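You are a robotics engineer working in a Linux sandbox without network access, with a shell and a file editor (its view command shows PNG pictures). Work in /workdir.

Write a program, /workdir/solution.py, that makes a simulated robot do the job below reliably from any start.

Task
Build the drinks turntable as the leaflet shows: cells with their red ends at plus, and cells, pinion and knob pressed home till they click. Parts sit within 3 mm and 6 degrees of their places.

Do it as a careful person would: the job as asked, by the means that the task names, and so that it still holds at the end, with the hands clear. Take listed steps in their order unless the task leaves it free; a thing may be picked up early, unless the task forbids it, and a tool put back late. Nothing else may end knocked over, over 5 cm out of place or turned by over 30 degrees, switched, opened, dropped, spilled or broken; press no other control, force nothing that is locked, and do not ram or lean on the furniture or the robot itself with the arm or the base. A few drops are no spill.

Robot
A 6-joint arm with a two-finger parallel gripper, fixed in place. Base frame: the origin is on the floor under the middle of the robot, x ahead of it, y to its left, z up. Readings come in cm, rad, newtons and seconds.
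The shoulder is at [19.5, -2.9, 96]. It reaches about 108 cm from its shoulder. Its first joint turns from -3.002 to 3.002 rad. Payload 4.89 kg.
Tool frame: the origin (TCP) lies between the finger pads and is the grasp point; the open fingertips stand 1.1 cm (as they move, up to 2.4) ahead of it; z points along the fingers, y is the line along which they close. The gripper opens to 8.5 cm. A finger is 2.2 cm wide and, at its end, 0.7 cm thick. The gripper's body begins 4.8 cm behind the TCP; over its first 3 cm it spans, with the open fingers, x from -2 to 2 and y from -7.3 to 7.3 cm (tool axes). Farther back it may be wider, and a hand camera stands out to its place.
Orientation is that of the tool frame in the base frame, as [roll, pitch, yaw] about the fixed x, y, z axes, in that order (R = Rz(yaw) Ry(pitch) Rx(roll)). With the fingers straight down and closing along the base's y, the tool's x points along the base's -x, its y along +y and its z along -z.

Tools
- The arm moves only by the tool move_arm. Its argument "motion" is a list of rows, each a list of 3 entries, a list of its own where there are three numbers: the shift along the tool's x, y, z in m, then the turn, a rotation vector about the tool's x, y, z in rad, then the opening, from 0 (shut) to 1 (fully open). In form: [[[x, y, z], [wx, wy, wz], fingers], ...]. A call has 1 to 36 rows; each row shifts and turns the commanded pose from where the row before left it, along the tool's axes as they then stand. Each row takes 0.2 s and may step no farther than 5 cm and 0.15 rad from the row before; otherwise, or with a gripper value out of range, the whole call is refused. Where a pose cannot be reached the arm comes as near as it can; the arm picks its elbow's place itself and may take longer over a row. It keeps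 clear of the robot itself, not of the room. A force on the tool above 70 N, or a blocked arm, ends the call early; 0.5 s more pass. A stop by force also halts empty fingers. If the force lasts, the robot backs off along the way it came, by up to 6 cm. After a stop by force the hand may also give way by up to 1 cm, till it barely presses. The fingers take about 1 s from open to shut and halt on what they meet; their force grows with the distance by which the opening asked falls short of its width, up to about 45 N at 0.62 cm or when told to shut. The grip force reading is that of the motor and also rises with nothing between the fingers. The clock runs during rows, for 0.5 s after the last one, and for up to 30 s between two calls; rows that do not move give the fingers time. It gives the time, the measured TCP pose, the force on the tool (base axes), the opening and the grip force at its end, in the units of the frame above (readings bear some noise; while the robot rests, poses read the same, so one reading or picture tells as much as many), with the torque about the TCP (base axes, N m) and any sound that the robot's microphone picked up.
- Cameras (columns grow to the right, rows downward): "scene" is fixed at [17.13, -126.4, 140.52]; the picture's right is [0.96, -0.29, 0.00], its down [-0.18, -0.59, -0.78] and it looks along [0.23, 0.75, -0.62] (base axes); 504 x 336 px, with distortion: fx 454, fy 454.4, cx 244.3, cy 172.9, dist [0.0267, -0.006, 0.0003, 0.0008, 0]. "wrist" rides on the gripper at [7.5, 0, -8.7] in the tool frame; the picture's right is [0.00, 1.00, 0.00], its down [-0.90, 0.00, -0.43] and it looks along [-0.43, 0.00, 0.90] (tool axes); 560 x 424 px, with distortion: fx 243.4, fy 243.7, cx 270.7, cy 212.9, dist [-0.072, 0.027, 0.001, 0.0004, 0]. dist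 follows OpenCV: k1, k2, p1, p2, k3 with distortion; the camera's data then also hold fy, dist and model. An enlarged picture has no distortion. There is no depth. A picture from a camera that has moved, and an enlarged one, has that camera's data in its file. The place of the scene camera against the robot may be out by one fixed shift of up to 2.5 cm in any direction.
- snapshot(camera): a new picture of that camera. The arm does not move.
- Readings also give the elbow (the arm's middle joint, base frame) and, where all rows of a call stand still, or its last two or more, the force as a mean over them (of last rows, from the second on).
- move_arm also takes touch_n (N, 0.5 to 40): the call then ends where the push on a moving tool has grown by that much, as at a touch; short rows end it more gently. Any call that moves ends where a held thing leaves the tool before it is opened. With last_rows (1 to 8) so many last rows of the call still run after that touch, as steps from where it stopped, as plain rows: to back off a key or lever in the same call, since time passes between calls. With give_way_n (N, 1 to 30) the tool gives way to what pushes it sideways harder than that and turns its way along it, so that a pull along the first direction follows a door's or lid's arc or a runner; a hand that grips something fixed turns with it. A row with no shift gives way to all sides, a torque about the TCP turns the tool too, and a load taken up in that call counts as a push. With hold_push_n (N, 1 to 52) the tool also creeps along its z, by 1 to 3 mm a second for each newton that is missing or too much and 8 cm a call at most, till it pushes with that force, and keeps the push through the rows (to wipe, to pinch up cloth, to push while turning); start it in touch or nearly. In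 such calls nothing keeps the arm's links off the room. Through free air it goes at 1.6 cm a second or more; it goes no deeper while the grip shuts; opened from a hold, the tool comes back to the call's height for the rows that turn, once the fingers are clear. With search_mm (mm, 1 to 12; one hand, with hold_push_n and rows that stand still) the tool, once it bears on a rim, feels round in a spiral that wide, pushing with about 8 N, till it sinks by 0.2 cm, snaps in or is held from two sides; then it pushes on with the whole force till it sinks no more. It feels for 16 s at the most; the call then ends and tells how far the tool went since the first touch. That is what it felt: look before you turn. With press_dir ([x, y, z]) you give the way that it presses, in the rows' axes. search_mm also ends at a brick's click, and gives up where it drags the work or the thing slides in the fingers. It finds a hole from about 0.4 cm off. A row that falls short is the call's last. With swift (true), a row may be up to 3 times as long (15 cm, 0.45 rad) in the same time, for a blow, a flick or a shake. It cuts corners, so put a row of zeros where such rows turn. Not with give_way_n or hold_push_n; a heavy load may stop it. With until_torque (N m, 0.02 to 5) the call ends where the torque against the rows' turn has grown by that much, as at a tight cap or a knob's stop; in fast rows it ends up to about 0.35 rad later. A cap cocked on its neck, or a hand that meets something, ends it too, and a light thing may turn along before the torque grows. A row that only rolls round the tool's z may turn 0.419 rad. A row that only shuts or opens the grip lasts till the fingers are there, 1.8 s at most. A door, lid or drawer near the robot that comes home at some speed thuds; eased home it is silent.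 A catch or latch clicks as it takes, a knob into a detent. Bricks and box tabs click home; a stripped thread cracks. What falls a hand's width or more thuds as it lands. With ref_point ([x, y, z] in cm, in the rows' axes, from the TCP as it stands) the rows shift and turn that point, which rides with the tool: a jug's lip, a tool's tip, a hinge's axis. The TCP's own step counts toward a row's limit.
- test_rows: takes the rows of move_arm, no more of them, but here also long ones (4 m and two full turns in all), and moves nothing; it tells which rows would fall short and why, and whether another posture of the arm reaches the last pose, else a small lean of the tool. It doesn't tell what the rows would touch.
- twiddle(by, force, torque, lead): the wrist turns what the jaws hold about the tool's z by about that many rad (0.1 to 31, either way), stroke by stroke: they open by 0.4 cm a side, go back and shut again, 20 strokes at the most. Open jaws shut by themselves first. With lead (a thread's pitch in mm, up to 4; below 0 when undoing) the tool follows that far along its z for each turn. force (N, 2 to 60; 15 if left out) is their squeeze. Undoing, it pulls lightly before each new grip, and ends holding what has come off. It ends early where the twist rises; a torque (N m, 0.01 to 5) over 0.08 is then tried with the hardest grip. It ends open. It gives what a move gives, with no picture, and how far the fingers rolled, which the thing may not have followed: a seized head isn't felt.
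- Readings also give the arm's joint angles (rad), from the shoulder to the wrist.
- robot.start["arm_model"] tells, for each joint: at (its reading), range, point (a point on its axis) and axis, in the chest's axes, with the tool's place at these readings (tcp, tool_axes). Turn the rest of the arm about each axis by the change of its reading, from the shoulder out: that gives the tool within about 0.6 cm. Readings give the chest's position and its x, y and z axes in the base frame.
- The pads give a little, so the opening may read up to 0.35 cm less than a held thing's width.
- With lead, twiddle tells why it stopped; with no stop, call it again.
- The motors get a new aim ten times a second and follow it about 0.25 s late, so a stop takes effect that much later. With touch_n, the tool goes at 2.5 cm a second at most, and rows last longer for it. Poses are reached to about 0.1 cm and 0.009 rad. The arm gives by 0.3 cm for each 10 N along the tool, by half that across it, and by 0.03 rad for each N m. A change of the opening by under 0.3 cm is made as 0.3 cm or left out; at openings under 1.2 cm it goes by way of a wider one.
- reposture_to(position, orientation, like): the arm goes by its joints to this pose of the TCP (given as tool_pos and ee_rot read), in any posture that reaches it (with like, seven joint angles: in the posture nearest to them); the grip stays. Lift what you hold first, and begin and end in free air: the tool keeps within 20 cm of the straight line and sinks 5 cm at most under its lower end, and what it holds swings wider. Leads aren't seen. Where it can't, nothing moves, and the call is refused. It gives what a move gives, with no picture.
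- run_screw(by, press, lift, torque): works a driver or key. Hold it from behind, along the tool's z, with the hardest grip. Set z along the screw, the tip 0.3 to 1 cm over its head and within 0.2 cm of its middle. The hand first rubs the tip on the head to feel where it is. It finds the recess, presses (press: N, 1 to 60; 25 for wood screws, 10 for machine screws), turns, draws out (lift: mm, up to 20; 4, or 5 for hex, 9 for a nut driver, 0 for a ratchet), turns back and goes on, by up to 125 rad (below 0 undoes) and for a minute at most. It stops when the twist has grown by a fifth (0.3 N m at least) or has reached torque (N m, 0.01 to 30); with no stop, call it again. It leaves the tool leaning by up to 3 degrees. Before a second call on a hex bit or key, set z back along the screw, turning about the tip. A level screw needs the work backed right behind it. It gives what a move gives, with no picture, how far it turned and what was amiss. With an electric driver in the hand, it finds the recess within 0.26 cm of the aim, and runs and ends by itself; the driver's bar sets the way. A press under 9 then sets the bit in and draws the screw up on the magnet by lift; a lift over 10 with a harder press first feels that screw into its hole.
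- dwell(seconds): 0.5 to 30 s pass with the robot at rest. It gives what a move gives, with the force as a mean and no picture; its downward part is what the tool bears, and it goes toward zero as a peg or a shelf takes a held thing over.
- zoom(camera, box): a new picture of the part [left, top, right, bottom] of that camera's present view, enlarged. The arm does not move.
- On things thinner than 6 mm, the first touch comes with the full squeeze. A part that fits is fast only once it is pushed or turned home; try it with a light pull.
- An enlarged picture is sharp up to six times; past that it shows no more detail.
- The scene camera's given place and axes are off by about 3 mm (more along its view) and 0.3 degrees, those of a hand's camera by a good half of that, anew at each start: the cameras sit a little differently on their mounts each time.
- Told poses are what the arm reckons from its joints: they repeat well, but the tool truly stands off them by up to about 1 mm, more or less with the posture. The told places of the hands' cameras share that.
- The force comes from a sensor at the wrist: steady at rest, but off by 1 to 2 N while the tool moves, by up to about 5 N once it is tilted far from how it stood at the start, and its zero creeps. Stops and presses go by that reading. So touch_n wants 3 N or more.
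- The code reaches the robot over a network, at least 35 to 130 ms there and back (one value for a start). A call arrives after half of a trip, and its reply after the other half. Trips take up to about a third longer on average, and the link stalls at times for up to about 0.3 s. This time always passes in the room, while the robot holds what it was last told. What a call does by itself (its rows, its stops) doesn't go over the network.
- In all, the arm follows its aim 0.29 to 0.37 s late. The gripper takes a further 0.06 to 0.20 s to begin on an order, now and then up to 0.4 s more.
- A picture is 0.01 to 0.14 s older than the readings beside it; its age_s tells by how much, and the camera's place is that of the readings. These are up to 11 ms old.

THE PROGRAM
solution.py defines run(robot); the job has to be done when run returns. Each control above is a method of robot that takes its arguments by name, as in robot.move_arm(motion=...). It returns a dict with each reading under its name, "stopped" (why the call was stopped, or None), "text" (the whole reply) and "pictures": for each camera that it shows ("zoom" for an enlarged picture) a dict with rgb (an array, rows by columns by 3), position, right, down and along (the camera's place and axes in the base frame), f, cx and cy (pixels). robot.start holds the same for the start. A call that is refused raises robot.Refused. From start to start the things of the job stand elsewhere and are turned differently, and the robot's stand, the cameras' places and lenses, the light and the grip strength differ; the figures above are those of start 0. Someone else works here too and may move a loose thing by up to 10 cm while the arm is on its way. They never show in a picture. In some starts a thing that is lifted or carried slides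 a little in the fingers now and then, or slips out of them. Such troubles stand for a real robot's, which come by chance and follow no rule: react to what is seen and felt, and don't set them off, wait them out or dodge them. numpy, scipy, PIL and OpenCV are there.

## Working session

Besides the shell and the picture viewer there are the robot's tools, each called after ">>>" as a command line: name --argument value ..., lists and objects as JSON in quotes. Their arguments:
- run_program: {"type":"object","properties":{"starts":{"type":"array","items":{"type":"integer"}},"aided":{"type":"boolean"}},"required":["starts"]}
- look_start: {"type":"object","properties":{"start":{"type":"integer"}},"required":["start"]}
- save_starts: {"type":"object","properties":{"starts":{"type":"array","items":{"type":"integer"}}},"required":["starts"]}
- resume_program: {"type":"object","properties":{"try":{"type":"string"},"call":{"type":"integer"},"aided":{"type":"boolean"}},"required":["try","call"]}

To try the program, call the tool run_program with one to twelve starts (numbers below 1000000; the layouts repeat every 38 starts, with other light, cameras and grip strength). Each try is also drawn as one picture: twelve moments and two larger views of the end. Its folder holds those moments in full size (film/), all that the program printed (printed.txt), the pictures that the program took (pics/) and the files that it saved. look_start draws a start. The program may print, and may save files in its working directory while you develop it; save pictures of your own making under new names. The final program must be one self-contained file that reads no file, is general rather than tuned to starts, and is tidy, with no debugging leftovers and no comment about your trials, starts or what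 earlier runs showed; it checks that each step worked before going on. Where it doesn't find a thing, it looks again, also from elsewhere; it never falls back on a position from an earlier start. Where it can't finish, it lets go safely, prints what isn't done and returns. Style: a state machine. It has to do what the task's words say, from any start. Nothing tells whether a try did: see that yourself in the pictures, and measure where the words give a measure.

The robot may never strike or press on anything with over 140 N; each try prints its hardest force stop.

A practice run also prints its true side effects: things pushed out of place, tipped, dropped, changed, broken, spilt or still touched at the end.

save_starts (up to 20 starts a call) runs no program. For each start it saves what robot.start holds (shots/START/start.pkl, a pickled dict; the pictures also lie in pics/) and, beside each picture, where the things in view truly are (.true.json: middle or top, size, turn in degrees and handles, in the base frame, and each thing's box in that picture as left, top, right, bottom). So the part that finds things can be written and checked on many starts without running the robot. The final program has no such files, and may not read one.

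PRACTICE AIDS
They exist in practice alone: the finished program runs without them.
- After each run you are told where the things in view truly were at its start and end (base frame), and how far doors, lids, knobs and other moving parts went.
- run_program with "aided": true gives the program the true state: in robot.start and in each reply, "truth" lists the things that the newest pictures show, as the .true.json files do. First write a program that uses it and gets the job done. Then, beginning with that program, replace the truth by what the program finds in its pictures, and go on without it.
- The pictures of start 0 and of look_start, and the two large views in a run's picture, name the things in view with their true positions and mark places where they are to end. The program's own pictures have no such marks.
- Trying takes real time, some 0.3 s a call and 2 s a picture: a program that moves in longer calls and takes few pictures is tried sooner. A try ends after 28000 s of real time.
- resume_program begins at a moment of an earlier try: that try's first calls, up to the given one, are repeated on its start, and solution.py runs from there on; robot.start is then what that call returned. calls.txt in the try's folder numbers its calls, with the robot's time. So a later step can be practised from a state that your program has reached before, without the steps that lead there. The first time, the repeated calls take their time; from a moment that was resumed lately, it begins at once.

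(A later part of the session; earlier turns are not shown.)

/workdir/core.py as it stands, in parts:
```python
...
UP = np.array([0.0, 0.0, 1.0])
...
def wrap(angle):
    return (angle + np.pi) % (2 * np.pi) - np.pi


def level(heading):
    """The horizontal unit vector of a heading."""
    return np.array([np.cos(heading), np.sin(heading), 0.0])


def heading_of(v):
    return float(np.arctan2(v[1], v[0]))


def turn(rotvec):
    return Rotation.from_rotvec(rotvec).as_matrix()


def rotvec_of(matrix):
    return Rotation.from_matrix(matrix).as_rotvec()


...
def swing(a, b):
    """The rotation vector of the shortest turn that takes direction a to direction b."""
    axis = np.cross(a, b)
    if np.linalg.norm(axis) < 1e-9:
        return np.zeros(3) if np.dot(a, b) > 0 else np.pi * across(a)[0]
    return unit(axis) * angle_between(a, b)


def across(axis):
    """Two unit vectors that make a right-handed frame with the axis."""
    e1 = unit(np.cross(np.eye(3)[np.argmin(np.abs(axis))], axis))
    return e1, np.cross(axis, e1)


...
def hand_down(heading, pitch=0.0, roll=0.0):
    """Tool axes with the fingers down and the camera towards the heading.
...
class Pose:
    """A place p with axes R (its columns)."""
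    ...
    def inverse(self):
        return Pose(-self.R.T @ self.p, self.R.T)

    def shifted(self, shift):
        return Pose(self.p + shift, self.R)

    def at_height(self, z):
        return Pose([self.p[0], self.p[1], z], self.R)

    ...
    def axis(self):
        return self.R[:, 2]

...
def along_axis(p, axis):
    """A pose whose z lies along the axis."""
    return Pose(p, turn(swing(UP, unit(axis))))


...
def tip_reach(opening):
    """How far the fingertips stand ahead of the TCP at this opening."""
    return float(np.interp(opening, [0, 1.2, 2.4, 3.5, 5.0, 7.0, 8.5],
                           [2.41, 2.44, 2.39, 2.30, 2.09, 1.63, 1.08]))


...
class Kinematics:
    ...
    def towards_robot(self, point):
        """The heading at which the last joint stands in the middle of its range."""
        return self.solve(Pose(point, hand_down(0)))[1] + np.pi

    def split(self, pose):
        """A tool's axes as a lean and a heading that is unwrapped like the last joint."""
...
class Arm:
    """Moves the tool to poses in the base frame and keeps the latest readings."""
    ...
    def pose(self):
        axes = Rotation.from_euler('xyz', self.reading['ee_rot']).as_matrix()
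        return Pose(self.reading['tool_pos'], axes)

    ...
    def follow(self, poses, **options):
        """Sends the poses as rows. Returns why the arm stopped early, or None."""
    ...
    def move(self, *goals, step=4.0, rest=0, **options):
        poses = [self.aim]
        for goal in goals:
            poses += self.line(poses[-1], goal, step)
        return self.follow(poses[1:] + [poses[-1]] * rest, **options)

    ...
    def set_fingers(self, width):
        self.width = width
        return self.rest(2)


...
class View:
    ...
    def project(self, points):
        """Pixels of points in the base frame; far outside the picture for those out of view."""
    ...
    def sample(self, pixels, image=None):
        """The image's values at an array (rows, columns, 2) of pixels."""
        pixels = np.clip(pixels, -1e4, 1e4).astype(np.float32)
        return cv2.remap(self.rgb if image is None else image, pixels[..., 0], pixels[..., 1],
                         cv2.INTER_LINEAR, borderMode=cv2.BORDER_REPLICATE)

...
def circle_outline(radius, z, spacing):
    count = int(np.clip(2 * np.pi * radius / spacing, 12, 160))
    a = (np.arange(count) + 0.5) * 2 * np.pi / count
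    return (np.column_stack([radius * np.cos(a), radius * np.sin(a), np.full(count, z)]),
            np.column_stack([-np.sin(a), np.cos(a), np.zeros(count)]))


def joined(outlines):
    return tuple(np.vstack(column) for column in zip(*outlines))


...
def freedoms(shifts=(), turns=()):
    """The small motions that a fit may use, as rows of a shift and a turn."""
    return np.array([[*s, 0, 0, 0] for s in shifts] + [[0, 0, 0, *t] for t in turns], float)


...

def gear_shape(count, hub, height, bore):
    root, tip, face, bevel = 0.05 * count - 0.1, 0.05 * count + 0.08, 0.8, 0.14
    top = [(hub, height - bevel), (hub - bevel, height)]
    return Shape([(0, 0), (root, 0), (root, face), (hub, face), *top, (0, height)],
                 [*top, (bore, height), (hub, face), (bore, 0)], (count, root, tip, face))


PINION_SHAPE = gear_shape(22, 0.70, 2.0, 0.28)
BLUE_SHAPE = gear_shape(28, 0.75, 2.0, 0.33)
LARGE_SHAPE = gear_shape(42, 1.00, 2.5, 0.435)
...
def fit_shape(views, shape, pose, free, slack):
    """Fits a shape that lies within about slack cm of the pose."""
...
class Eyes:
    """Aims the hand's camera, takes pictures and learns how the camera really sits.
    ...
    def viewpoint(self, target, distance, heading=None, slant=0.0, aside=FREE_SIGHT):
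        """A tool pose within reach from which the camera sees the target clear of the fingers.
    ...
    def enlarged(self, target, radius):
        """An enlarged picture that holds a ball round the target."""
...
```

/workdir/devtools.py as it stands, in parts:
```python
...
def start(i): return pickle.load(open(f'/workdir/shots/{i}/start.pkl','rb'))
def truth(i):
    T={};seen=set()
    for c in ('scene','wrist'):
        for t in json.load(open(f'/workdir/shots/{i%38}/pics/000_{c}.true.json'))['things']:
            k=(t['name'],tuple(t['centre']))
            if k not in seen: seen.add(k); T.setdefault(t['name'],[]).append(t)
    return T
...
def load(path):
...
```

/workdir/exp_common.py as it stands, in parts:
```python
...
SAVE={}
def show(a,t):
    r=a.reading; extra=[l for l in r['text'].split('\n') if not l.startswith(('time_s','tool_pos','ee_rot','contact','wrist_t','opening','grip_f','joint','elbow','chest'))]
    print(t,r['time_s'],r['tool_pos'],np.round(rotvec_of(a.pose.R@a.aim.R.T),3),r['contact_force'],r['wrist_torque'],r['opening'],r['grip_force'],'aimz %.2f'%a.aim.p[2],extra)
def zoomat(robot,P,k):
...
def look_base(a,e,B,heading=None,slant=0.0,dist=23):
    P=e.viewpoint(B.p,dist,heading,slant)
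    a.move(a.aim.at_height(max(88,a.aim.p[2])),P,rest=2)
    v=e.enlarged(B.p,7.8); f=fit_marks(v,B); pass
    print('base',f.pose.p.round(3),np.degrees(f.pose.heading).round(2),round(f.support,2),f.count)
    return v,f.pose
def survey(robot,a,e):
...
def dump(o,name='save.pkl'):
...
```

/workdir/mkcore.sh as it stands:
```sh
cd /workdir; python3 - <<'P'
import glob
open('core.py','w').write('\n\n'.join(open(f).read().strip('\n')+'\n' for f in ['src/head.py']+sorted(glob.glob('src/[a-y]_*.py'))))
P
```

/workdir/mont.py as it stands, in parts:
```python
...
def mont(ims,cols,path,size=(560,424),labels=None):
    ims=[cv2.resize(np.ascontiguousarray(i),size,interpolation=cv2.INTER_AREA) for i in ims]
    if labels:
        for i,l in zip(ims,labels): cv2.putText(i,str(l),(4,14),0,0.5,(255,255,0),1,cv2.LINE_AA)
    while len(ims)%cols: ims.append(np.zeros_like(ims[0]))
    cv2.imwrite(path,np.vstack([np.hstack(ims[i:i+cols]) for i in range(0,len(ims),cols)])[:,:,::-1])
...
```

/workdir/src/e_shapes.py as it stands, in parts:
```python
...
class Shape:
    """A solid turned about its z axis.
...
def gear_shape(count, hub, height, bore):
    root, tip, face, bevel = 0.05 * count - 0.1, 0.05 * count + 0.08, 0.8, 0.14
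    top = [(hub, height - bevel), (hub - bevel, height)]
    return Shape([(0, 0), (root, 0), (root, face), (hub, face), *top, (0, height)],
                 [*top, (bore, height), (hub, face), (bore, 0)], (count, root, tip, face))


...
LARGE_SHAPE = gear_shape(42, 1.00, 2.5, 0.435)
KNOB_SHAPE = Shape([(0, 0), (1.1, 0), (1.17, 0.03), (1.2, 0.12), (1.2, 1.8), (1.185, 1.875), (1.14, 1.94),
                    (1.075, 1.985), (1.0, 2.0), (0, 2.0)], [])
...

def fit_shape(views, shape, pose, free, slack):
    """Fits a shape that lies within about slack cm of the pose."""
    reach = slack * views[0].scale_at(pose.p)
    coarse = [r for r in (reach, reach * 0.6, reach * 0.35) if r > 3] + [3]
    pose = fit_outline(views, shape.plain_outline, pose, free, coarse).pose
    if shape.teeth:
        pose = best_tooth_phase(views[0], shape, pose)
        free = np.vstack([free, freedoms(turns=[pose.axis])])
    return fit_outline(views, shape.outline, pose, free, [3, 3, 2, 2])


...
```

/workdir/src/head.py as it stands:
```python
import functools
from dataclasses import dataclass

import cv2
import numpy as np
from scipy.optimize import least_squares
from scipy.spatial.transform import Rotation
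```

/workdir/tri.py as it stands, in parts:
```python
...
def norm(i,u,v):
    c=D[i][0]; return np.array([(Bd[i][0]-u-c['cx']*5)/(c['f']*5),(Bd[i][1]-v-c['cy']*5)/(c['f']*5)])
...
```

View /workdir/start0/pics/000_scene.png

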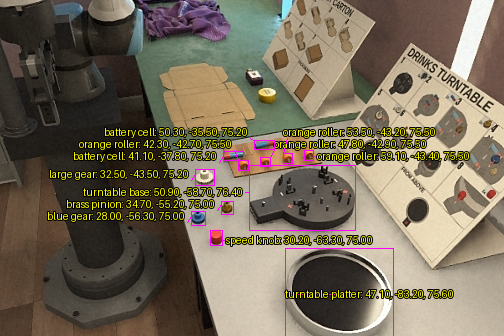

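```bash
cd /workdir && cat mont.py; ls runs; ls runs/012_start0 runs/012_start0/pics | head -60; python3 - <<'P'
from devtools import *
T=truth(0)
for k,v in T.items():
    for t in v: print(k,{a:b for a,b in t.items() if a not in('name','box')})
P
nproc; free -g
```

```text
import pickle,sys,cv2,numpy as np
def mont(ims,cols,path,size=(560,424),labels=None):
    ims=[cv2.resize(np.ascontiguousarray(i),size,interpolation=cv2.INTER_AREA) for i in ims]
    if labels:
        for i,l in zip(ims,labels): cv2.putText(i,str(l),(4,14),0,0.5,(255,255,0),1,cv2.LINE_AA)
    while len(ims)%cols: ims.append(np.zeros_like(ims[0]))
    cv2.imwrite(path,np.vstack([np.hstack(ims[i:i+cols]) for i in range(0,len(ims),cols)])[:,:,::-1])
if __name__=='__main__':
    S=pickle.load(open(sys.argv[1],'rb')); K=[k for k,v in S.items() if isinstance(v,tuple) and (len(sys.argv)<3 or any(a in k for a in sys.argv[2:]))]
    mont([S[k][1]['rgb'] for k in K],3,'tmp/m.png',(448,340),labels=K)
002_start1
004_start0
005_start0
006_start0
007_start0
008_start0
009_start0
010_start0
010_start17
010_start6
011_start0
012_start0
runs/012_start0:
calls.txt
film
film.png
pics
printed.txt
save.pkl
solution.py

runs/012_start0/pics:
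000_scene.json
000_scene.png
000_wrist.json
000_wrist.png
002_wrist.json
002_wrist.png
005_zoom.json
005_zoom.png
007_zoom.json
007_zoom.png
010_zoom.json
010_zoom.png
013_zoom.json
013_zoom.png
016_zoom.json
016_zoom.png
018_zoom.json
018_zoom.png
021_zoom.json
021_zoom.png
025_zoom.json
025_zoom.png
028_zoom.json
028_zoom.png
030_zoom.json
030_zoom.png
033_zoom.json
033_zoom.png
037_zoom.json
037_zoom.png
040_zoom.json
040_zoom.png
042_zoom.json
042_zoom.png
045_zoom.json
045_zoom.png
049_zoom.json
049_zoom.png
052_zoom.json
052_zoom.png
054_zoom.json
054_zoom.png
057_zoom.json
057_zoom.png
061_zoom.json
061_zoom.png
063_zoom.json
063_zoom.png
066_zoom.json
066_zoom.png
turntable base {'centre': [50.9, -58.7, 76.4], 'size': [18.0, 23.2, 4.9], 'yaw': -87.0, 'tilt': 0, 'foot_top_z': [74.0, 78.9]}
large gear {'centre': [32.5, -43.5, 75.2], 'size': [4.1, 4.1, 2.5], 'yaw': -51.0, 'tilt': 0, 'foot_top_z': [74.0, 76.5]}
blue gear {'centre': [28.0, -56.3, 75.0], 'size': [2.7, 2.7, 2.0], 'yaw': -25.0, 'tilt': 0, 'foot_top_z': [74.0, 76.0]}
orange roller {'centre': [42.3, -42.7, 75.5], 'size': [2.1, 2.1, 2.6], 'yaw': 178.0, 'tilt': 90, 'foot_top_z': [74.4, 76.7]}
orange roller {'centre': [47.8, -42.9, 75.5], 'size': [2.1, 2.1, 2.6], 'yaw': -2.0, 'tilt': 90, 'foot_top_z': [74.4, 76.7]}
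orange roller {'centre': [53.5, -43.2, 75.5], 'size': [2.1, 2.1, 2.6], 'yaw': 178.0, 'tilt': 90, 'foot_top_z': [74.4, 76.7]}
orange roller {'centre': [59.1, -43.4, 75.5], 'size': [2.1, 2.1, 2.6], 'yaw': 178.0, 'tilt': 90, 'foot_top_z': [74.4, 76.7]}
turntable platter {'centre': [47.1, -83.2, 75.6], 'size': [18.0, 18.0, 3.2], 'yaw': 177.0, 'tilt': 0, 'foot_top_z': [74.0, 77.2]}
brass pinion {'centre': [34.7, -55.2, 75.0], 'size': [2.1, 2.1, 2.0], 'yaw': -37.0, 'tilt': 0, 'foot_top_z': [74.0, 76.0]}
speed knob {'centre': [30.2, -63.3, 75.0], 'size': [2.4, 2.4, 2.0], 'yaw': 110.0, 'tilt': 0, 'foot_top_z': [74.0, 76.0]}
battery cell {'centre': [41.1, -37.8, 75.2], 'size': [5.0, 1.4, 1.5], 'yaw': 175.0, 'tilt': 11, 'foot_top_z': [74.4, 76.1]}
battery cell {'centre': [50.3, -35.5, 75.2], 'size': [5.0, 1.4, 1.5], 'yaw': 4.0, 'tilt': 11, 'foot_top_z': [74.4, 76.1]}
2
               total        used        free      shared  buff/cache   available
Mem:               3           0           3           0           0           3
Swap:              0           0           0
```

```bash
cd /workdir && python3 - <<'P'
s=open('src/e_shapes.py').read()
s=s.replace("0.05 * count + 0.08, 0.8, 0.14","0.05 * count + 0.088, 0.8, 0.15")
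a=s.index("KNOB_SHAPE = Shape"); b=s.index("def fit_shape")
s=s[:a]+'''KNOB_SHAPE = Shape([(0, 0), (1.18, 0), (1.2, 0.03), (1.2, 1.83), (1.188, 1.876), (1.135, 1.955),
                    (1.088, 1.987), (1.0, 2.0), (0, 2.0)], [])
CELL_SHAPE = Shape([(0, -2.51), (0.66, -2.51), (0.727, -2.44), (0.727, 2.35), (0.7, 2.385), (0.25, 2.385),
                    (0.25, 2.52), (0, 2.52)], [(0.727, 0.93), (0.25, 2.52)])
ROLLER_SHAPE = Shape([(0, -1.3), (0.3, -1.3), (0.3, -0.65), (0.95, -0.65), (1.05, -0.55), (1.05, 0.55),
                      (0.95, 0.65), (0.3, 0.65), (0.3, 1.3), (0, 1.3)], [])
PLATTER_SHAPE = Shape([(0, 0), (9.0, 0), (9.0, 3.2), (8.665, 3.2), (8.665, 2.0), (0, 2.0)],
                      [(9.0, 3.2), (8.665, 3.2), (7.94, 2.04)], spacing=0.4)
KNOB_SHAFT_SHAPE = Shape([(0, -0.04), (0.3, -0.04), (0.3, 0.98), (0.2, 1.08), (0, 1.08)], [(0.2, 1.08)],
                         spacing=0.05)


'''+s[b:]
open('src/e_shapes.py','w').write(s)
P
sh mkcore.sh; python3 - <<'P'
from devtools import *
S=load('runs/012_start0/save.pkl')
print(S.keys())
ims=[]
for k in ('large','roller','cell','platter','kpin'):
    v=S[k]
    print(k,type(v),len(v))
    vs=[x for x in v if isinstance(x,View)] or [x for x in v[0] if isinstance(x,View)]
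    ims+= [vs[0].rgb,vs[1].rgb]
ims.append(cv2.imread('runs/012_start0/pics/002_wrist.png')[:,:,::-1]); ims.append(cv2.imread('runs/012_start0/pics/005_zoom.png')[:,:,::-1])
mont(ims,4,'tmp/m.png',(448,340))
P
```

```text
dict_keys(['B', 'large', 'blue', 'pinion', 'knob', 'roller', 'cell', 'platter', 'kpin'])
large <class 'list'> 4
roller <class 'list'> 4
cell <class 'list'> 4
platter <class 'list'> 4
kpin <class 'list'> 4
```

View /workdir/tmp/m.png

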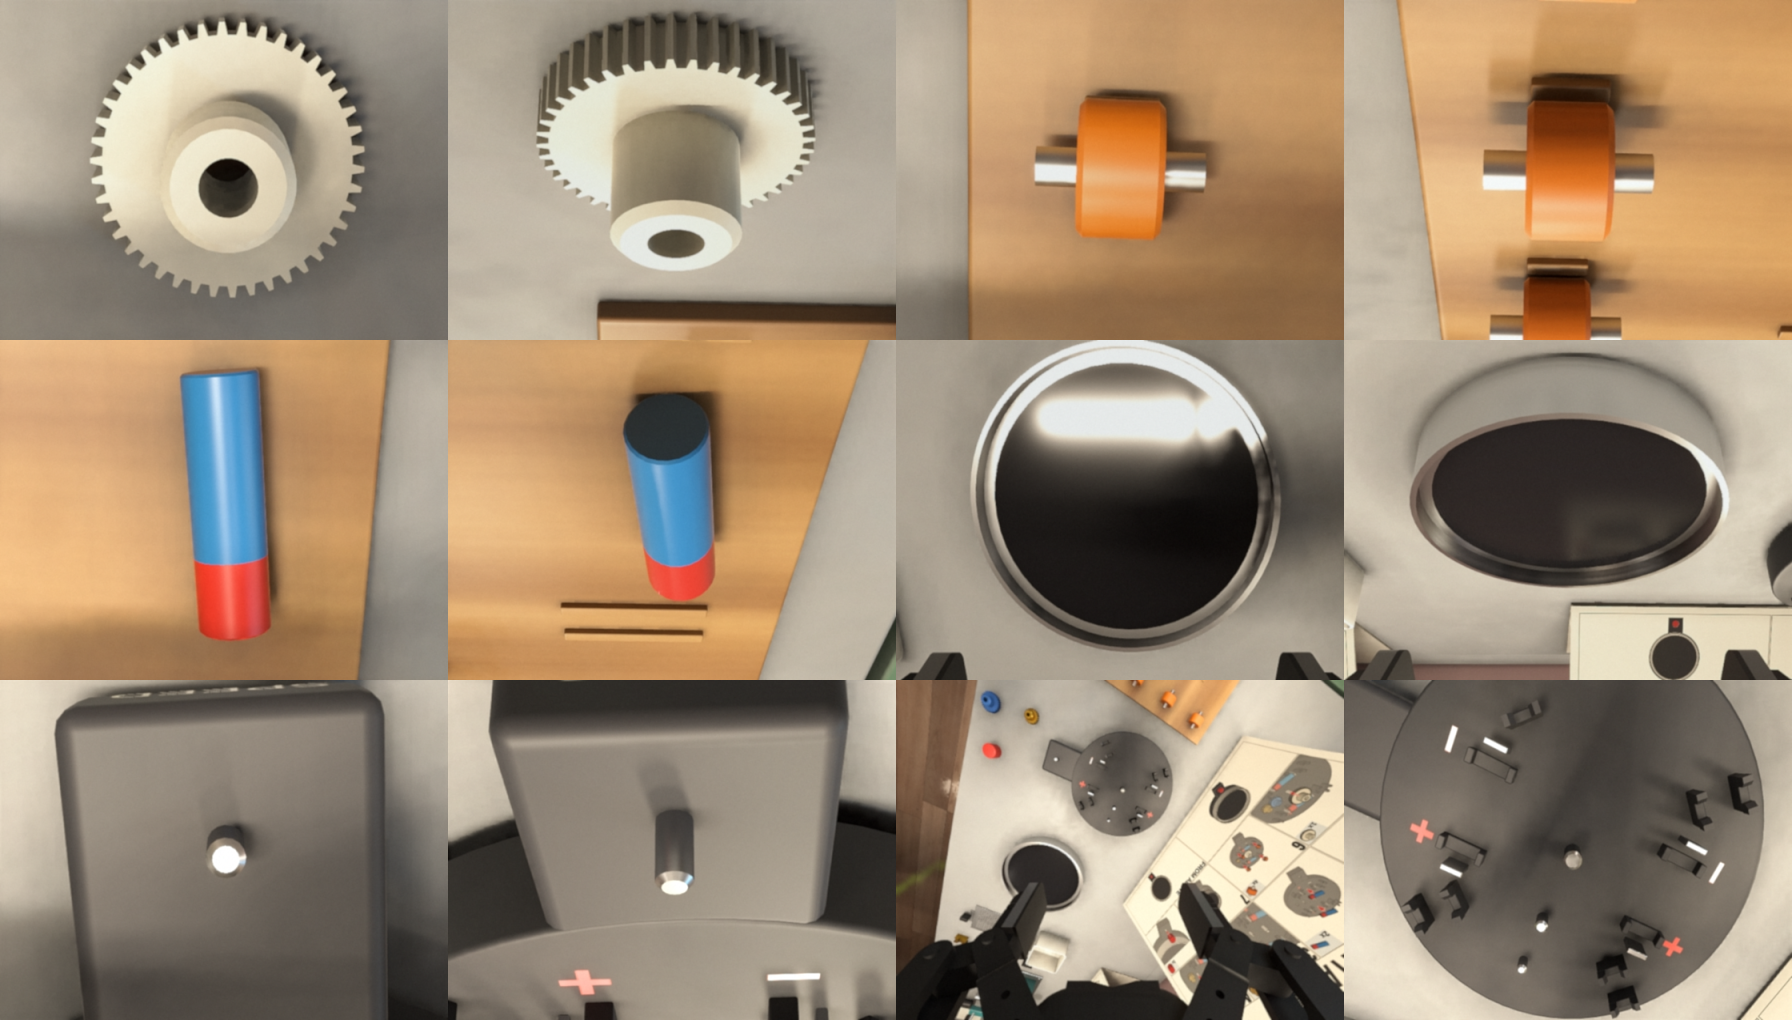

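```bash
cd /workdir && python3 - <<'P'
s=open('src/e_shapes.py').read()
a=s.index("PLATTER_SHAPE = Shape"); b=s.index("KNOB_SHAFT_SHAPE")
s=s[:a]+"PLATTER_SHAPE = Dish(9.0, 3.2, 8.665, (7.94, 2.04))\n"+s[b:]
s=s.replace('''def gear_shape(''','''class Dish(Shape):
    """A flat cylinder with a thin rim round a sunken mat."""

    def __init__(self, radius, height, inner, mat):
        super().__init__([(0, 0), (radius, 0), (radius, height), (0, height)],
                         [(radius, height), (inner, height)], spacing=0.3)
        self.inner, self.mat = inner, mat

    def outline(self, view, pose, teeth=True):
        eye = pose.inverse()(view.camera.p)
        points, tangents = circle_outline(*self.mat, self.spacing)
        at_rim = points + (eye - points) * (self.top - self.mat[1]) / max(eye[2] - self.mat[1], 0.1)
        shown = np.hypot(at_rim[:, 0], at_rim[:, 1]) < self.inner - 0.1
        return joined([super().outline(view, pose), (points[shown], tangents[shown])])


def gear_shape(''')
open('src/e_shapes.py','w').write(s)
P
sh mkcore.sh
cat > exp2.py <<'P'
XY=freedoms(np.eye(3)[:2]); XYZ=freedoms(np.eye(3))
def tr(robot,name): return [t for t in robot.start['truth'] if t['name']==name]
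def settle(a,P,tol=0.03):
    for i in range(4):
        err=P.p-a.pose.p; er=rotvec_of(P.R@a.pose.R.T)
        if np.linalg.norm(err[:2])<tol: break
        a.follow([Pose(a.aim.p+err,turn(er)@a.aim.R)]*2)
    print('  settle',i,(P.p-a.pose.p).round(3))
def locate(a,e,shape,guess,free,two=False):
    c=guess(shape.middle); V=[]
    for dh,sl in ((0,0),(1.2,0.45))[:1+two]:
        P=e.viewpoint(c,max(19,shape.size*2.6),a.kinematics.towards_robot(c)+dh,sl)
        a.move(a.aim.at_height(max(86,a.aim.p[2])),P,rest=2)
        V.append(e.enlarged(c,shape.size+0.6))
    f=fit_shape(V,shape,guess,free,0.25); print('located',f.pose.p.round(3),f.pose.axis.round(3),round(f.support,2),f.count)
    return f.pose
def inhand(a,e,shape,H,name,z=False):
    T=a.pose; g=T@H
    v=e.enlarged(g(shape.middle),shape.size+0.3); SAVE[name]=(v,g)
    x,y,zz=v.tool.R.T
    f=fit_shape([v],shape,g,freedoms([x,y]+[zz]*z,[y]*z),0.15)
    H2=v.tool.inverse()@f.pose
    print('  inhand',name,H2.p.round(3),H2.axis.round(3),'was',H.p.round(3),round(f.support,2),f.count)
    return H2
def take(a,e,shape,part,G,wo,name):
    a.width=wo
    a.move(a.aim.at_height(max(86,a.aim.p[2])),G.at_height(86),G.shifted(2.5*UP)); a.move(G,step=0.7,rest=1,touch_n=6); settle(a,G)
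    a.set_fingers(0); show(a,'grip '+name)
    H=a.pose.inverse()@part
    H=inhand(a,e,shape,H,name+'_0')
    a.move(G.at_height(86),step=2,rest=2); show(a,'lifted')
    inhand(a,e,shape,H,name+'_1',True)
    return inhand(a,e,shape,H,name+'_1')
def put(a,e,shape,H,seat,heading,start,fmax,wo,name,extra=0.0):
    R=hand_down(heading); P=Pose(seat-R@H.p,R)
    a.move(P.at_height(max(86,a.aim.p[2])),P.shifted((start+0.4)*UP),rest=2); settle(a,P.shifted((start+0.4)*UP))
    SAVE[name+'_over']=(e.enlarged(seat+UP,3.5),None)
    f0=a.force
    for k in range(40):
        st=a.follow([a.aim.shifted(-0.15*UP)]*2); r=a.reading
        print('   d %.2f aim %.2f'%(a.pose.p[2]-P.p[2],a.aim.p[2]-P.p[2]),(a.pose.p-P.p)[:2].round(2),(a.force-f0).round(1),r['wrist_torque'],[l for l in r['text'].split('\n') if 'heard' in l],st or '')
        if st or 'heard' in r['text'] or (a.force-f0)[2]>fmax: break
    a.move(a.aim.at_height(a.pose.p[2]+0.05),step=0.3); show(a,'relax')
    a.set_fingers(wo); show(a,'open')
    a.move(a.aim.shifted(5*UP),step=1.5,rest=2)
    SAVE[name+'_after']=(e.enlarged(seat+UP,3.5),None)
def gear(robot,a,e,B,name,shape,hub,x,fmax):
    t=tr(robot,name)[0]; part=locate(a,e,shape,Pose([*t['centre'][:2],B.p[2]-2.8]),XY)
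    h=a.kinematics.towards_robot(part.p)
    G=Pose(part.p+UP*(1.0+tip_reach(2*hub)),hand_down(h))
    H=take(a,e,shape,part,G,2*hub+1.6,name)
    _,B=look_base(a,e,B)
    hh=a.kinematics.towards_robot(B.p); heading=min([B.heading,B.heading+np.pi],key=lambda q:abs(wrap(q-hh)))
    put(a,e,shape,H,B([x,0,0]),heading,2.0 if x==0 else 1.4,fmax,2*hub+0.6,name)
    return B
P
cat core.py exp_common.py exp2.py > solution.py; cat >> solution.py <<'P'
def run(robot):
    a=Arm(robot); e=Eyes(robot,a)
    B=survey(robot,a,e)
    try:
        B=gear(robot,a,e,B,'brass pinion',PINION_SHAPE,0.7,6.0,40)
        B=gear(robot,a,e,B,'blue gear',BLUE_SHAPE,0.75,3.5,12)
        B=gear(robot,a,e,B,'large gear',LARGE_SHAPE,1.0,0.0,12)
        _,B=look_base(a,e,B)
    finally: dump(SAVE)
P
```

```text
(no output)
```

>>> run_program --starts '[0]' --aided true

```text
start 0: the program ran to its end; ended at 171 s after 134 calls; force stops 0; side effects: none; picture: runs/013_start0/film.png
truly, at the start (base frame, cm): turntable base middle [50.9, -58.7, 76.4], turned -87.0 degrees; large gear middle [32.5, -43.5, 75.2], turned -51.0 degrees; blue gear middle [28.0, -56.3, 75.0], turned -25.0 degrees; orange roller middle [42.3, -42.7, 75.5], turned 178.0 degrees; orange roller middle [47.8, -42.9, 75.5], turned -2.0 degrees; orange roller middle [53.5, -43.2, 75.5], turned 178.0 degrees; orange roller middle [59.1, -43.4, 75.5], turned 178.0 degrees; turntable platter middle [47.1, -83.2, 75.6], turned 177.0 degrees; brass pinion middle [34.7, -55.2, 75.0], turned -37.0 degrees; speed knob middle [30.2, -63.3, 75.0], turned 110.0 degrees; battery cell middle [41.1, -37.8, 75.2], turned 175.0 degrees; battery cell middle [50.3, -35.5, 75.2], turned 4.0 degrees
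truly, at the end (base frame, cm): turntable base middle [50.9, -58.7, 76.4], turned -87.0 degrees; large gear middle [53.6, -58.6, 78.0], turned -63.0 degrees; blue gear middle [53.8, -62.0, 77.8], turned -30.0 degrees; orange roller middle [42.3, -42.7, 75.5], turned 178.0 degrees; orange roller middle [47.8, -42.9, 75.5], turned -2.0 degrees; orange roller middle [53.5, -43.2, 75.5], turned 178.0 degrees; orange roller middle [59.1, -43.4, 75.5], turned 178.0 degrees; turntable platter middle [47.1, -83.2, 75.6], turned 177.0 degrees; brass pinion middle [53.9, -64.5, 77.8], turned -50.0 degrees; speed knob middle [30.2, -63.3, 75.0], turned 110.0 degrees; battery cell middle [41.1, -37.8, 75.2], turned 175.0 degrees; battery cell middle [50.3, -35.5, 75.2], turned 4.0 degrees; leaflet middle [77.2, -62.1, 87.3], turned -91.0 degrees; parts board middle [50.8, -39.0, 74.3], turned -92.0 degrees; carton inner wall middle [41.5, -22.9, 74.1], turned to 0.0 degrees (shut 90.0, open 0.0)
truly, parts that move: carton inner wall turns from 90 (shut) to 0 (open) degrees: 0 at the start, 0 to 0 on the way, 0 at the end; carton wall top turns from 90 (shut) to 0 (open) degrees: 0 at the start, 0 to 0 on the way, 0 at the end; carton right front ear turns from 90 (shut) to 0 (open) degrees: 0 at the start, 0 to 0 on the way, 0 at the end; carton left front ear turns from 90 (shut) to 0 (open) degrees: 0 at the start, 0 to 0 on the way, 0 at the end
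   0.   ] [-0.2, -0.1, 0.4] [0.01, -0.02, 0.0] 1.99 44.8 aimz 77.35 ['mean force: [-0.09, 0.07, 0.37]']
  inhand large gear_0 [0.014 0.026 3.528] [ 0.002 -0.001 -1.   ] was [1.000e-03 1.200e-02 3.533e+00] 0.72 278
lifted 134.2 [32.5, -43.45, 86.1] [0.003 0.    0.   ] [0.1, -0.5, -0.8] [0.05, 0.02, -0.01] 1.99 44.8 aimz 86.00 ['mean force: [-0.01, -0.04, -0.62]']
  inhand large gear_1 [0.021 0.03  3.518] [ 0.001 -0.003 -1.   ] was [0.014 0.026 3.528] 0.71 278
  inhand large gear_1 [0.025 0.031 3.511] [ 0.001 -0.003 -1.   ] was [0.014 0.026 3.528] 0.71 278
base [ 53.572 -58.537  76.776] -86.6 1.0 116
  settle 0 [-0.008  0.026 -0.064]
   d 2.36 aim 2.25 [ 0.02 -0.03] [ 0.2 -0.6  0.2] [0.02, -0.03, -0.01] [] 
   d 2.15 aim 2.10 [ 0.03 -0.04] [ 0.3 -0.7  0.2] [0.04, -0.01, -0.01] [] 
   d 2.03 aim 1.95 [ 0.04 -0.01] [ 0.3 -0.5  0.3] [0.01, -0.03, 0.0] [] 
   d 1.89 aim 1.80 [ 0.02 -0.01] [ 0.5 -0.2 -0.2] [-0.02, 0.01, -0.02] [] 
   d 1.75 aim 1.65 [ 0.03 -0.01] [ 0.3 -0.4 -0.4] [0.01, 0.0, -0.03] [] 
   d 1.57 aim 1.50 [ 0.05 -0.04] [ 0.3 -0.4  0.2] [0.01, -0.03, -0.02] [] 
   d 1.47 aim 1.35 [ 0.05 -0.01] [ 0.6 -0.5  0.2] [0.02, 0.02, -0.02] [] 
   d 1.25 aim 1.20 [ 0.03 -0.01] [ 0.3 -0.5  0. ] [0.02, -0.02, -0.01] [] 
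   d 1.16 aim 1.05 [ 0.03 -0.02] [ 0.  -0.1  0.1] [-0.05, -0.05, -0.02] [] 
   d 0.94 aim 0.90 [ 0.04 -0.01] [0.5 0.  0.3] [-0.06, 0.0, -0.01] [] 
   d 0.83 aim 0.75 [ 0.04 -0.01] [ 0.6 -0.2 -0.1] [-0.05, 0.01, -0.01] [] 
   d 0.67 aim 0.60 [ 0.05 -0.03] [ 0.5 -0.5  0.1] [0.0, 0.0, -0.01] [] 
   d 0.54 aim 0.45 [0.05 0.01] [ 0.5 -0.2  0.6] [-0.04, 0.01, 0.0] [] 
   d 0.35 aim 0.30 [0.05 0.02] [ 0.9 -0.7  0.1] [0.04, 0.07, -0.01] [] 
   d 0.26 aim 0.15 [0.04 0.01] [ 1.1 -0.1  0. ] [-0.04, 0.1, -0.01] [] 
   d 0.04 aim -0.00 [ 0.05 -0.02] [ 0.5 -0.2  0.3] [-0.03, 0.03, 0.0] [] 
   d -0.01 aim -0.15 [ 0.05 -0.03] [ 0.5 -0.1  1.7] [-0.07, 0.05, -0.01] [] 
   d -0.01 aim -0.30 [ 0.05 -0.03] [0.3 0.3 4.8] [0.01, 0.07, -0.01] [] 
   d -0.01 aim -0.45 [ 0.05 -0.03] [0.6 0.8 6.1] [0.0, 0.09, 0.0] [] 
   d -0.01 aim -0.60 [ 0.05 -0.03] [-1.3  1.4 11. ] [0.04, 0.08, -0.06] [] 
   d -0.01 aim -0.75 [ 0.05 -0.04] [-0.7  2.3 12.9] [0.12, 0.24, -0.04] [] 
relax 165.2 [53.59, -58.59, 80.36] [ 0.004 -0.001  0.005] [0.3, 0.1, -0.1] [-0.02, 0.06, 0.0] 1.99 45.0 aimz 80.33 []
open 166.5 [53.59, -58.6, 80.36] [ 0.003 -0.001 -0.004] [0.3, 0.1, 0.1] [-0.04, 0.05, 0.0] 2.55 0.1 aimz 80.33 ['mean force: [0.32, 0.01, 0.19]']
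base [ 53.547 -58.558  76.777] -86.59 1.0 116
```

```bash
cd /workdir && head -85 runs/013_start0/printed.txt | cut -c1-170; python3 - <<'P'
from devtools import *
S=load('runs/013_start0/save.pkl')
K=[k for k in S if k.endswith(('_1','_over','_after'))]
mont([S[k][0].rgb for k in K],3,'tmp/m.png',(500,380),labels=K)
P
```

```text
rough [ 53.42 -58.75  76.8 ] -86.6 0.9
base [ 53.547 -58.736  76.725] -86.53 1.0 116
base [ 53.536 -58.771  76.818] -86.61 1.0 116
base [ 53.66  -58.302  76.752] -86.54 1.0 116
base [ 53.23  -58.422  76.731] -86.53 0.98 105
calib [ 7.511 -0.014 -8.683] [-0.077  0.004 -0.004] [ 0.0012  0.0002 -0.0002] [ 7.734  0.022 -8.731] [ 53.558 -58.521  76.782] -86.6 0.3447086309896393
    [ 0.005  0.005 -0.004] 0.02 1.0
    [-0.002 -0.025 -0.018] -0.04 1.0
    [-0.002  0.007  0.008] 0.0 1.0
    [ 0.004 -0.001 -0.012] 0.01 0.9809523809523809
located [ 34.688 -55.234  73.982] [0. 0. 1.] 0.94 223
  settle 3 [-0.022  0.056 -0.026]
grip brass pinion 37.4 [34.71, -55.29, 77.44] [ 0.003  0.    -0.003] [0.1, 0.2, 0.2] [-0.02, 0.02, -0.01] 1.32 45.3 aimz 77.44 ['mean force: [0.02, -0.02, 0.17]']
  inhand brass pinion_0 [0.089 0.028 3.453] [-0.002 -0.    -1.   ] was [ 0.067 -0.009  3.457] 0.75 125
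lifted 39.6 [34.72, -55.23, 85.94] [-0.002 -0.001  0.002] [0.3, -0.3, -0.7] [0.03, 0.05, -0.01] 1.32 44.9 aimz 86.00 ['mean force: [-0.11, 0.19, -0.36]']
  inhand brass pinion_1 [0.058 0.029 3.529] [-0.001 -0.001 -1.   ] was [0.089 0.028 3.453] 0.86 127
  inhand brass pinion_1 [0.125 0.028 3.441] [-0.002 -0.001 -1.   ] was [0.089 0.028 3.453] 0.68 126
base [ 53.575 -58.544  76.764] -86.59 1.0 116
  settle 3 [-0.049  0.031 -0.035]
   d 1.61 aim 1.61 [-0.05 -0.  ] [ 0.4  0.9 -0.1] [-0.08, 0.06, 0.01] [] 
   d 1.49 aim 1.46 [-0.03 -0.01] [0.4 0.7 0.1] [-0.05, 0.07, 0.0] [] 
   d 1.28 aim 1.31 [-0.03  0.01] [-0.1  0.4 -0.1] [-0.01, 0.0, 0.0] [] 
   d 1.17 aim 1.16 [-0.01 -0.  ] [-0.3  0.7 -0.1] [0.0, -0.04, 0.0] [] 
   d 1.14 aim 1.01 [-0.    0.03] [0.1 1.5 1.7] [0.04, -0.01, 0.0] [] 
   d 0.90 aim 0.86 [-0.01  0.06] [ 0.1  0.8 -0.1] [0.01, -0.01, 0.01] [] 
   d 0.69 aim 0.71 [-0.    0.05] [-0.3  0.3 -0.1] [0.03, -0.03, 0.0] [] 
   d 0.62 aim 0.56 [-0.    0.04] [0.2 3.3 1.2] [0.08, -0.04, -0.01] [] 
   d 0.42 aim 0.41 [-0.02  0.04] [0.1 0.6 0.5] [0.05, 0.01, 0.0] [] 
   d 0.33 aim 0.26 [-0.01  0.05] [0.8 3.2 1.3] [0.09, 0.04, -0.02] [] 
   d 0.22 aim 0.11 [-0.01  0.06] [0.4 1.3 2.6] [0.03, 0.07, -0.02] [] 
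   d 0.22 aim -0.04 [-0.01  0.05] [0.4 3.6 5. ] [0.12, 0.04, -0.02] [] 
   d 0.21 aim -0.19 [-0.    0.06] [-0.7  2.8  8.3] [0.07, 0.03, -0.03] [] 
   d 0.21 aim -0.34 [-0.    0.05] [-0.4  5.2 10.7] [0.15, 0.06, -0.02] [] 
   d 0.20 aim -0.49 [-0.    0.05] [-1.   6.4 14.3] [0.17, 0.06, -0.02] [] 
   d 0.20 aim -0.64 [-0.    0.05] [-1.2  7.  16.2] [0.17, 0.08, -0.02] [] 
   d 0.19 aim -0.79 [0.01 0.04] [-1.7  7.5 19.7] [0.25, 0.08, -0.03] [] 
   d 0.13 aim -0.94 [-0.    0.07] [-2.4  8.2 20.1] [0.2, 0.03, -0.01] ['heard: snap'] 
relax 71.7 [53.91, -64.59, 80.34] [ 0.001 -0.005 -0.001] [0.8, 2.6, -0.6] [-0.02, -0.02, -0.01] 1.32 45.0 aimz 80.39 []
open 73.0 [53.88, -64.68, 80.42] [ 0.001 -0.005 -0.001] [-0.2, 0.0, -0.1] [0.0, -0.02, -0.03] 2.04 0.1 aimz 80.39 ['mean force: [-0.13, 0.62, -0.17]']
located [ 28.026 -56.35   73.964] [0. 0. 1.] 0.98 259
  settle 3 [-0.054  0.    -0.049]
grip blue gear 88.0 [27.98, -56.32, 77.46] [-0.003  0.    -0.004] [0.1, 0.0, 0.1] [0.0, 0.03, -0.01] 1.48 44.2 aimz 77.42 ['mean force: [0.13, -0.12, 0.04]']
  inhand blue gear_0 [-0.006  0.033  3.494] [-0.001 -0.003 -1.   ] was [-0.036  0.047  3.496] 0.8 170
lifted 90.2 [28.04, -56.41, 86.06] [-0.     0.002 -0.004] [-0.3, 0.4, -0.4] [-0.08, -0.05, -0.02] 1.48 45.2 aimz 86.00 ['mean force: [-0.37, 0.28, -0.31]']
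  inhand blue gear_1 [-0.016  0.034  3.502] [ 0.003 -0.004 -1.   ] was [-0.006  0.033  3.494] 0.83 170
  inhand blue gear_1 [0.    0.034 3.489] [-0.002 -0.004 -1.   ] was [-0.006  0.033  3.494] 0.81 170
base [ 53.569 -58.545  76.747] -86.6 1.0 116
  settle 3 [-0.078 -0.001 -0.054]
   d 1.68 aim 1.62 [0.06 0.01] [0.3 0.4 0.5] [-0.03, 0.03, 0.0] [] 
   d 1.55 aim 1.47 [0.06 0.  ] [-0.1 -0.1  0.2] [0.04, -0.02, -0.01] [] 
   d 1.36 aim 1.32 [0.07 0.03] [0.2 0.1 0.3] [0.0, 0.02, 0.0] [] 
   d 1.25 aim 1.17 [0.04 0.02] [-0.4  0.5  0.4] [-0.01, -0.01, 0.0] [] 
   d 1.09 aim 1.02 [0.06 0.02] [0.2 0.1 0.2] [0.0, 0.01, 0.0] [] 
   d 0.98 aim 0.87 [ 0.07 -0.01] [-0.1  0.2  0.4] [-0.01, -0.02, -0.01] [] 
   d 0.78 aim 0.72 [0.07 0.01] [0.  0.2 0.5] [0.01, 0.0, -0.02] [] 
   d 0.68 aim 0.57 [0.06 0.03] [ 0.6 -0.5  0.6] [0.1, 0.07, -0.02] [] 
   d 0.45 aim 0.42 [0.07 0.  ] [0.2 0.2 0.5] [0.0, 0.03, -0.01] [] 
   d 0.36 aim 0.27 [0.06 0.02] [0.  0.6 0.5] [-0.08, -0.02, 0.0] [] 
   d 0.16 aim 0.12 [0.07 0.03] [0.1 0.4 0.6] [-0.04, 0.0, 0.0] [] 
   d 0.07 aim -0.03 [0.04 0.01] [-0.3  0.2  0.5] [-0.03, -0.06, 0.0] [] 
   d 0.03 aim -0.18 [0.04 0.  ] [-0.2  0.7  4. ] [0.02, 0.03, -0.02] [] 
   d 0.03 aim -0.33 [0.04 0.  ] [-0.5  1.3  6.1] [-0.01, 0.03, -0.01] [] 
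   d 0.03 aim -0.48 [0.04 0.  ] [-0.7  1.1  7.5] [0.09, 0.01, 0.01] [] 
   d 0.03 aim -0.63 [0.04 0.  ] [-1.5  2.8 12.1] [0.07, 0.12, -0.01] [] 
relax 120.1 [53.77, -62.04, 80.36] [0.003 0.002 0.001] [0.2, -0.3, 0.4] [0.0, 0.01, 0.0] 1.48 45.1 aimz 80.32 []
open 121.6 [53.77, -62.04, 80.36] [0.003 0.002 0.001] [0.2, -0.1, 0.0] [-0.01, 0.01, 0.01] 2.07 0.0 aimz 80.32 ['mean force: [0.04, -0.12, 0.15]']
located [ 32.519 -43.475  73.947] [0. 0. 1.] 0.94 370
  settle 0 [ 0.009  0.015 -0.116]
grip large gear 131.9 [32.51, -43.49, 77.48] [0.003 0.    0.   ] [-0.2, -0.1, 0.4] [0.01, -0.02, 0.0] 1.99 44.8 aimz 77.35 ['mean force: [-0.09, 0.07, 0.37]']
  inhand large gear_0 [0.014 0.026 3.528] [ 0.002 -0.001 -1.   ] was [1.000e-03 1.200e-02 3.533e+00] 0.72 278
lifted 134.2 [32.5, -43.45, 86.1] [0.003 0.    0.   ] [0.1, -0.5, -0.8] [0.05, 0.02, -0.01] 1.99 44.8 aimz 86.00 ['mean force: [-0.01, -0.04, -0.62]']
  inhand large gear_1 [0.021 0.03  3.518] [ 0.001 -0.003 -1.   ] was [0.014 0.026 3.528] 0.71 278
  inhand large gear_1 [0.025 0.031 3.511] [ 0.001 -0.003 -1.   ] was [0.014 0.026 3.528] 0.71 278
base [ 53.572 -58.537  76.776] -86.6 1.0 116
  settle 0 [-0.008  0.026 -0.064]
   d 2.36 aim 2.25 [ 0.02 -0.03] [ 0.2 -0.6  0.2] [0.02, -0.03, -0.01] [] 
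   d 2.15 aim 2.10 [ 0.03 -0.04] [ 0.3 -0.7  0.2] [0.04, -0.01, -0.01] [] 
   d 2.03 aim 1.95 [ 0.04 -0.01] [ 0.3 -0.5  0.3] [0.01, -0.03, 0.0] [] 
   d 1.89 aim 1.80 [ 0.02 -0.01] [ 0.5 -0.2 -0.2] [-0.02, 0.01, -0.02] [] 
   d 1.75 aim 1.65 [ 0.03 -0.01] [ 0.3 -0.4 -0.4] [0.01, 0.0, -0.03] [] 
   d 1.57 aim 1.50 [ 0.05 -0.04] [ 0.3 -0.4  0.2] [0.01, -0.03, -0.02] [] 
   d 1.47 aim 1.35 [ 0.05 -0.01] [ 0.6 -0.5  0.2] [0.02, 0.02, -0.02] [] 
   d 1.25 aim 1.20 [ 0.03 -0.01] [ 0.3 -0.5  0. ] [0.02, -0.02, -0.01] [] 
   d 1.16 aim 1.05 [ 0.03 -0.02] [ 0.  -0.1  0.1] [-0.05, -0.05, -0.02] [] 
   d 0.94 aim 0.90 [ 0.04 -0.01] [0.5 0.  0.3] [-0.06, 0.0, -0.01] [] 
```

View /workdir/tmp/m.png

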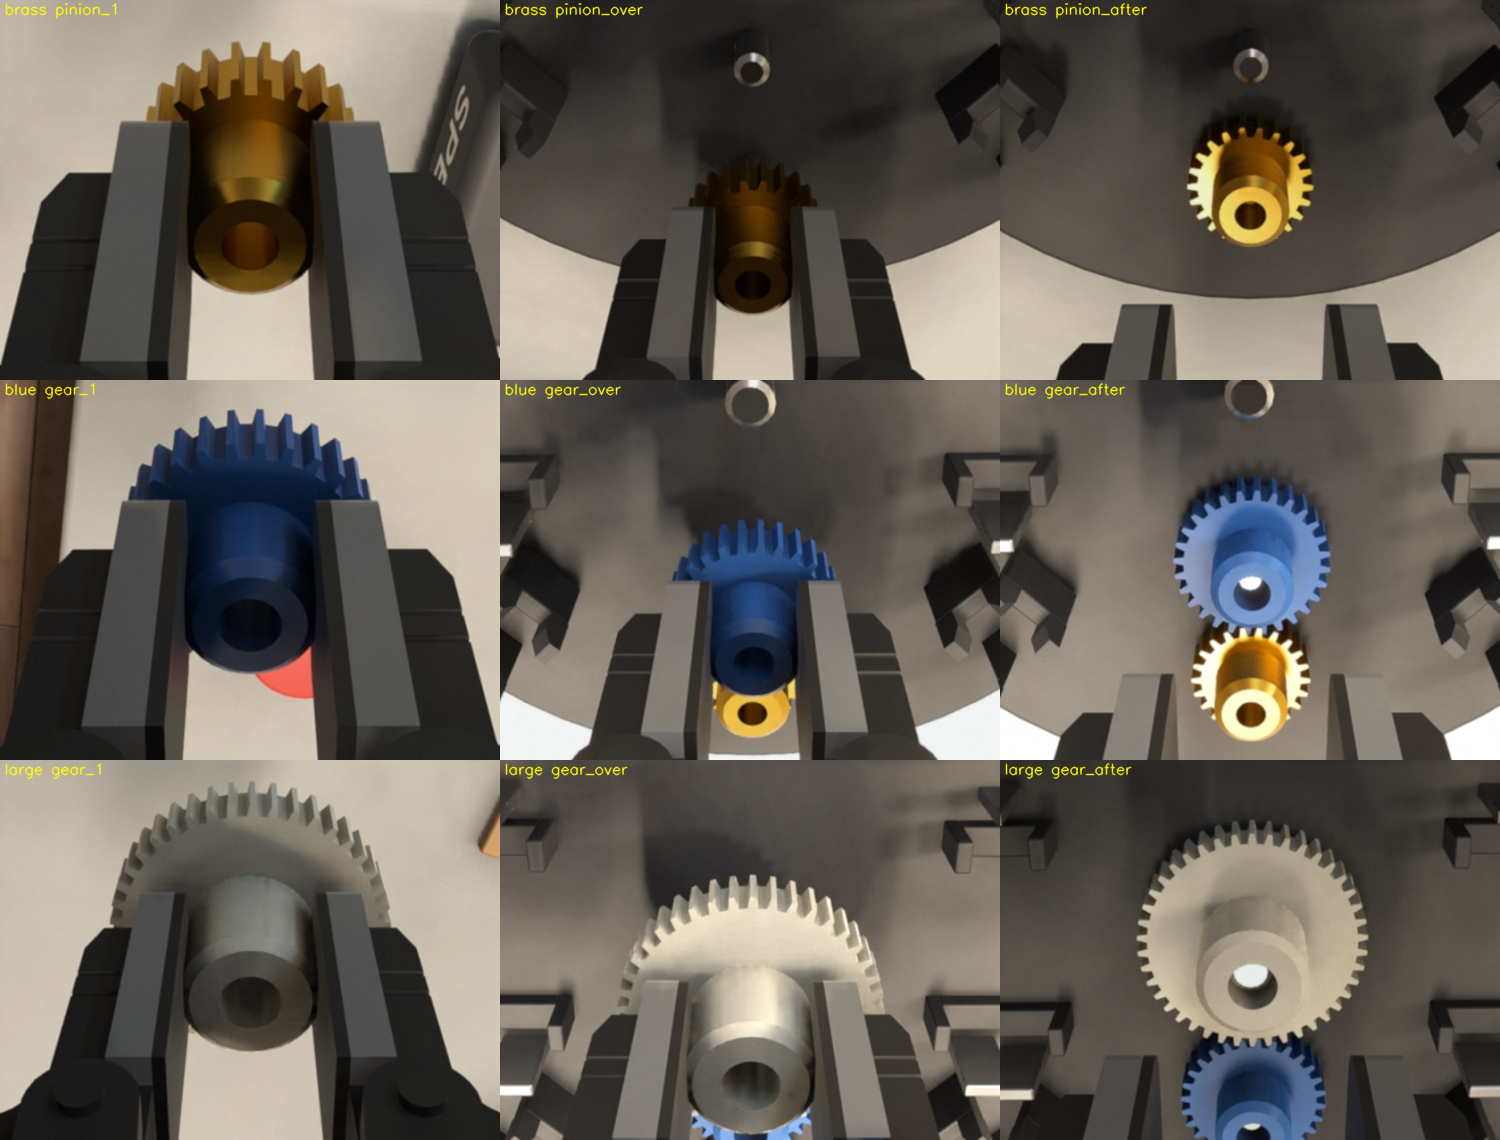

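```bash
cd /workdir && python3 - <<'P'
s=open('exp2.py').read()
s=s.replace("""    inhand(a,e,shape,H,name+'_1',True)
    return inhand(a,e,shape,H,name+'_1')""","""    return inhand(a,e,shape,H,name+'_1',True)""")
s=s.replace("""        print('   d %.2f""","""        if abs(a.force-f0).max()>1.5 or 'heard' in r['text']: print('   d %.2f""")
s=s.replace("R=hand_down(heading); P","R=hand_down(heading) if np.isscalar(heading) else heading; P")
s+='''
def near(h,hh): return min([h,h+np.pi],key=lambda q:abs(wrap(q-hh)))
def cell(robot,a,e,B,i):
    t=tr(robot,'battery cell')[i]; best=None
    c=np.array(t['centre']); V=[]
    for dh,sl in ((0,0),(1.2,0.45)):
        P=e.viewpoint(c,19,a.kinematics.towards_robot(c)+dh,sl); a.move(a.aim.at_height(max(86,a.aim.p[2])),P,rest=2); V.append(e.enlarged(c,3.3))
    d=level(np.radians(t['yaw'])); col=V[0].sample(V[0].project(np.array([[c+1.8*d,c-1.8*d]])))[0].astype(float)
    if col[0,0]-col[0,2]<col[1,0]-col[1,2]: d=-d
    f=fit_shape(V,CELL_SHAPE,along_axis(c,d),freedoms(np.eye(3),across(d)),0.4); part=f.pose; print('cell',part.p.round(2),part.axis.round(3),f.support)
    d=part.axis; hh=a.kinematics.towards_robot(c); hb=a.kinematics.towards_robot(B.p)
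    s=max((1,-1),key=lambda s:-max(abs(wrap(heading_of(s*d)-hh)),abs(wrap(heading_of(s*B.R[:,0])-hb))))
    R=hand_down(heading_of(s*d),np.arcsin(s*d[2]))
    G=Pose(part.p-R[:,2]*(tip_reach(1.45)-0.45),R)
    H=take(a,e,CELL_SHAPE,part,G,3.2,'cell%d'%i)
    _,B=look_base(a,e,B)
    R=hand_down(heading_of(s*B.R[:,0])); R=turn(swing(R@H.axis,B.R[:,0]))@R
    put(a,e,CELL_SHAPE,H,B([0,4.7*(1-2*i),1.05]),R,1.4,25,2.2,'cell%d'%i)
    return B
def roller(robot,a,e,B,i):
    t=tr(robot,'orange roller')[i]; c=np.array(t['centre']); d=level(np.radians(t['yaw']+90))
    part=locate(a,e,ROLLER_SHAPE,along_axis(c,d),freedoms(np.eye(3),[UP]),True); d=part.axis
    out=B.R@level(np.pi/4+i*np.pi/2); hh=a.kinematics.towards_robot(c); hb=a.kinematics.towards_robot(B.p)
    hp=near(heading_of(d),hh); hq=near(heading_of(out),hb); R=hand_down(hp); off=0.35*np.sign(level(hq)@out)
    G=Pose(part.p+R[:,0]*off+UP*(tip_reach(2.1)-0.55),R)
    H=take(a,e,ROLLER_SHAPE,part,G,3.6,'roller%d'%i)
    _,B=look_base(a,e,B)
    R=hand_down(hq); R=turn(swing(R@H.axis,out*np.sign(R@H.axis@out)))@R
    put(a,e,ROLLER_SHAPE,H,B.p+6.8*out+1.6*UP,R,0.9,6,2.7,'roller%d'%i)
    return B
'''
open('exp2.py','w').write(s)
P
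cat core.py exp_common.py exp2.py > solution.py; cat >> solution.py <<'P'
def run(robot):
    a=Arm(robot); e=Eyes(robot,a)
    B=survey(robot,a,e)
    try:
        for i in range(2): B=cell(robot,a,e,B,i)
        B=gear(robot,a,e,B,'brass pinion',PINION_SHAPE,0.7,6.0,40)
        B=gear(robot,a,e,B,'blue gear',BLUE_SHAPE,0.75,3.5,5)
        B=gear(robot,a,e,B,'large gear',LARGE_SHAPE,1.0,0.0,5)
        for i in range(4): B=roller(robot,a,e,B,i)
        v,B=look_base(a,e,B); SAVE['end']=(v,B)
    finally: dump(SAVE)
P
```

```text
(no output)
```

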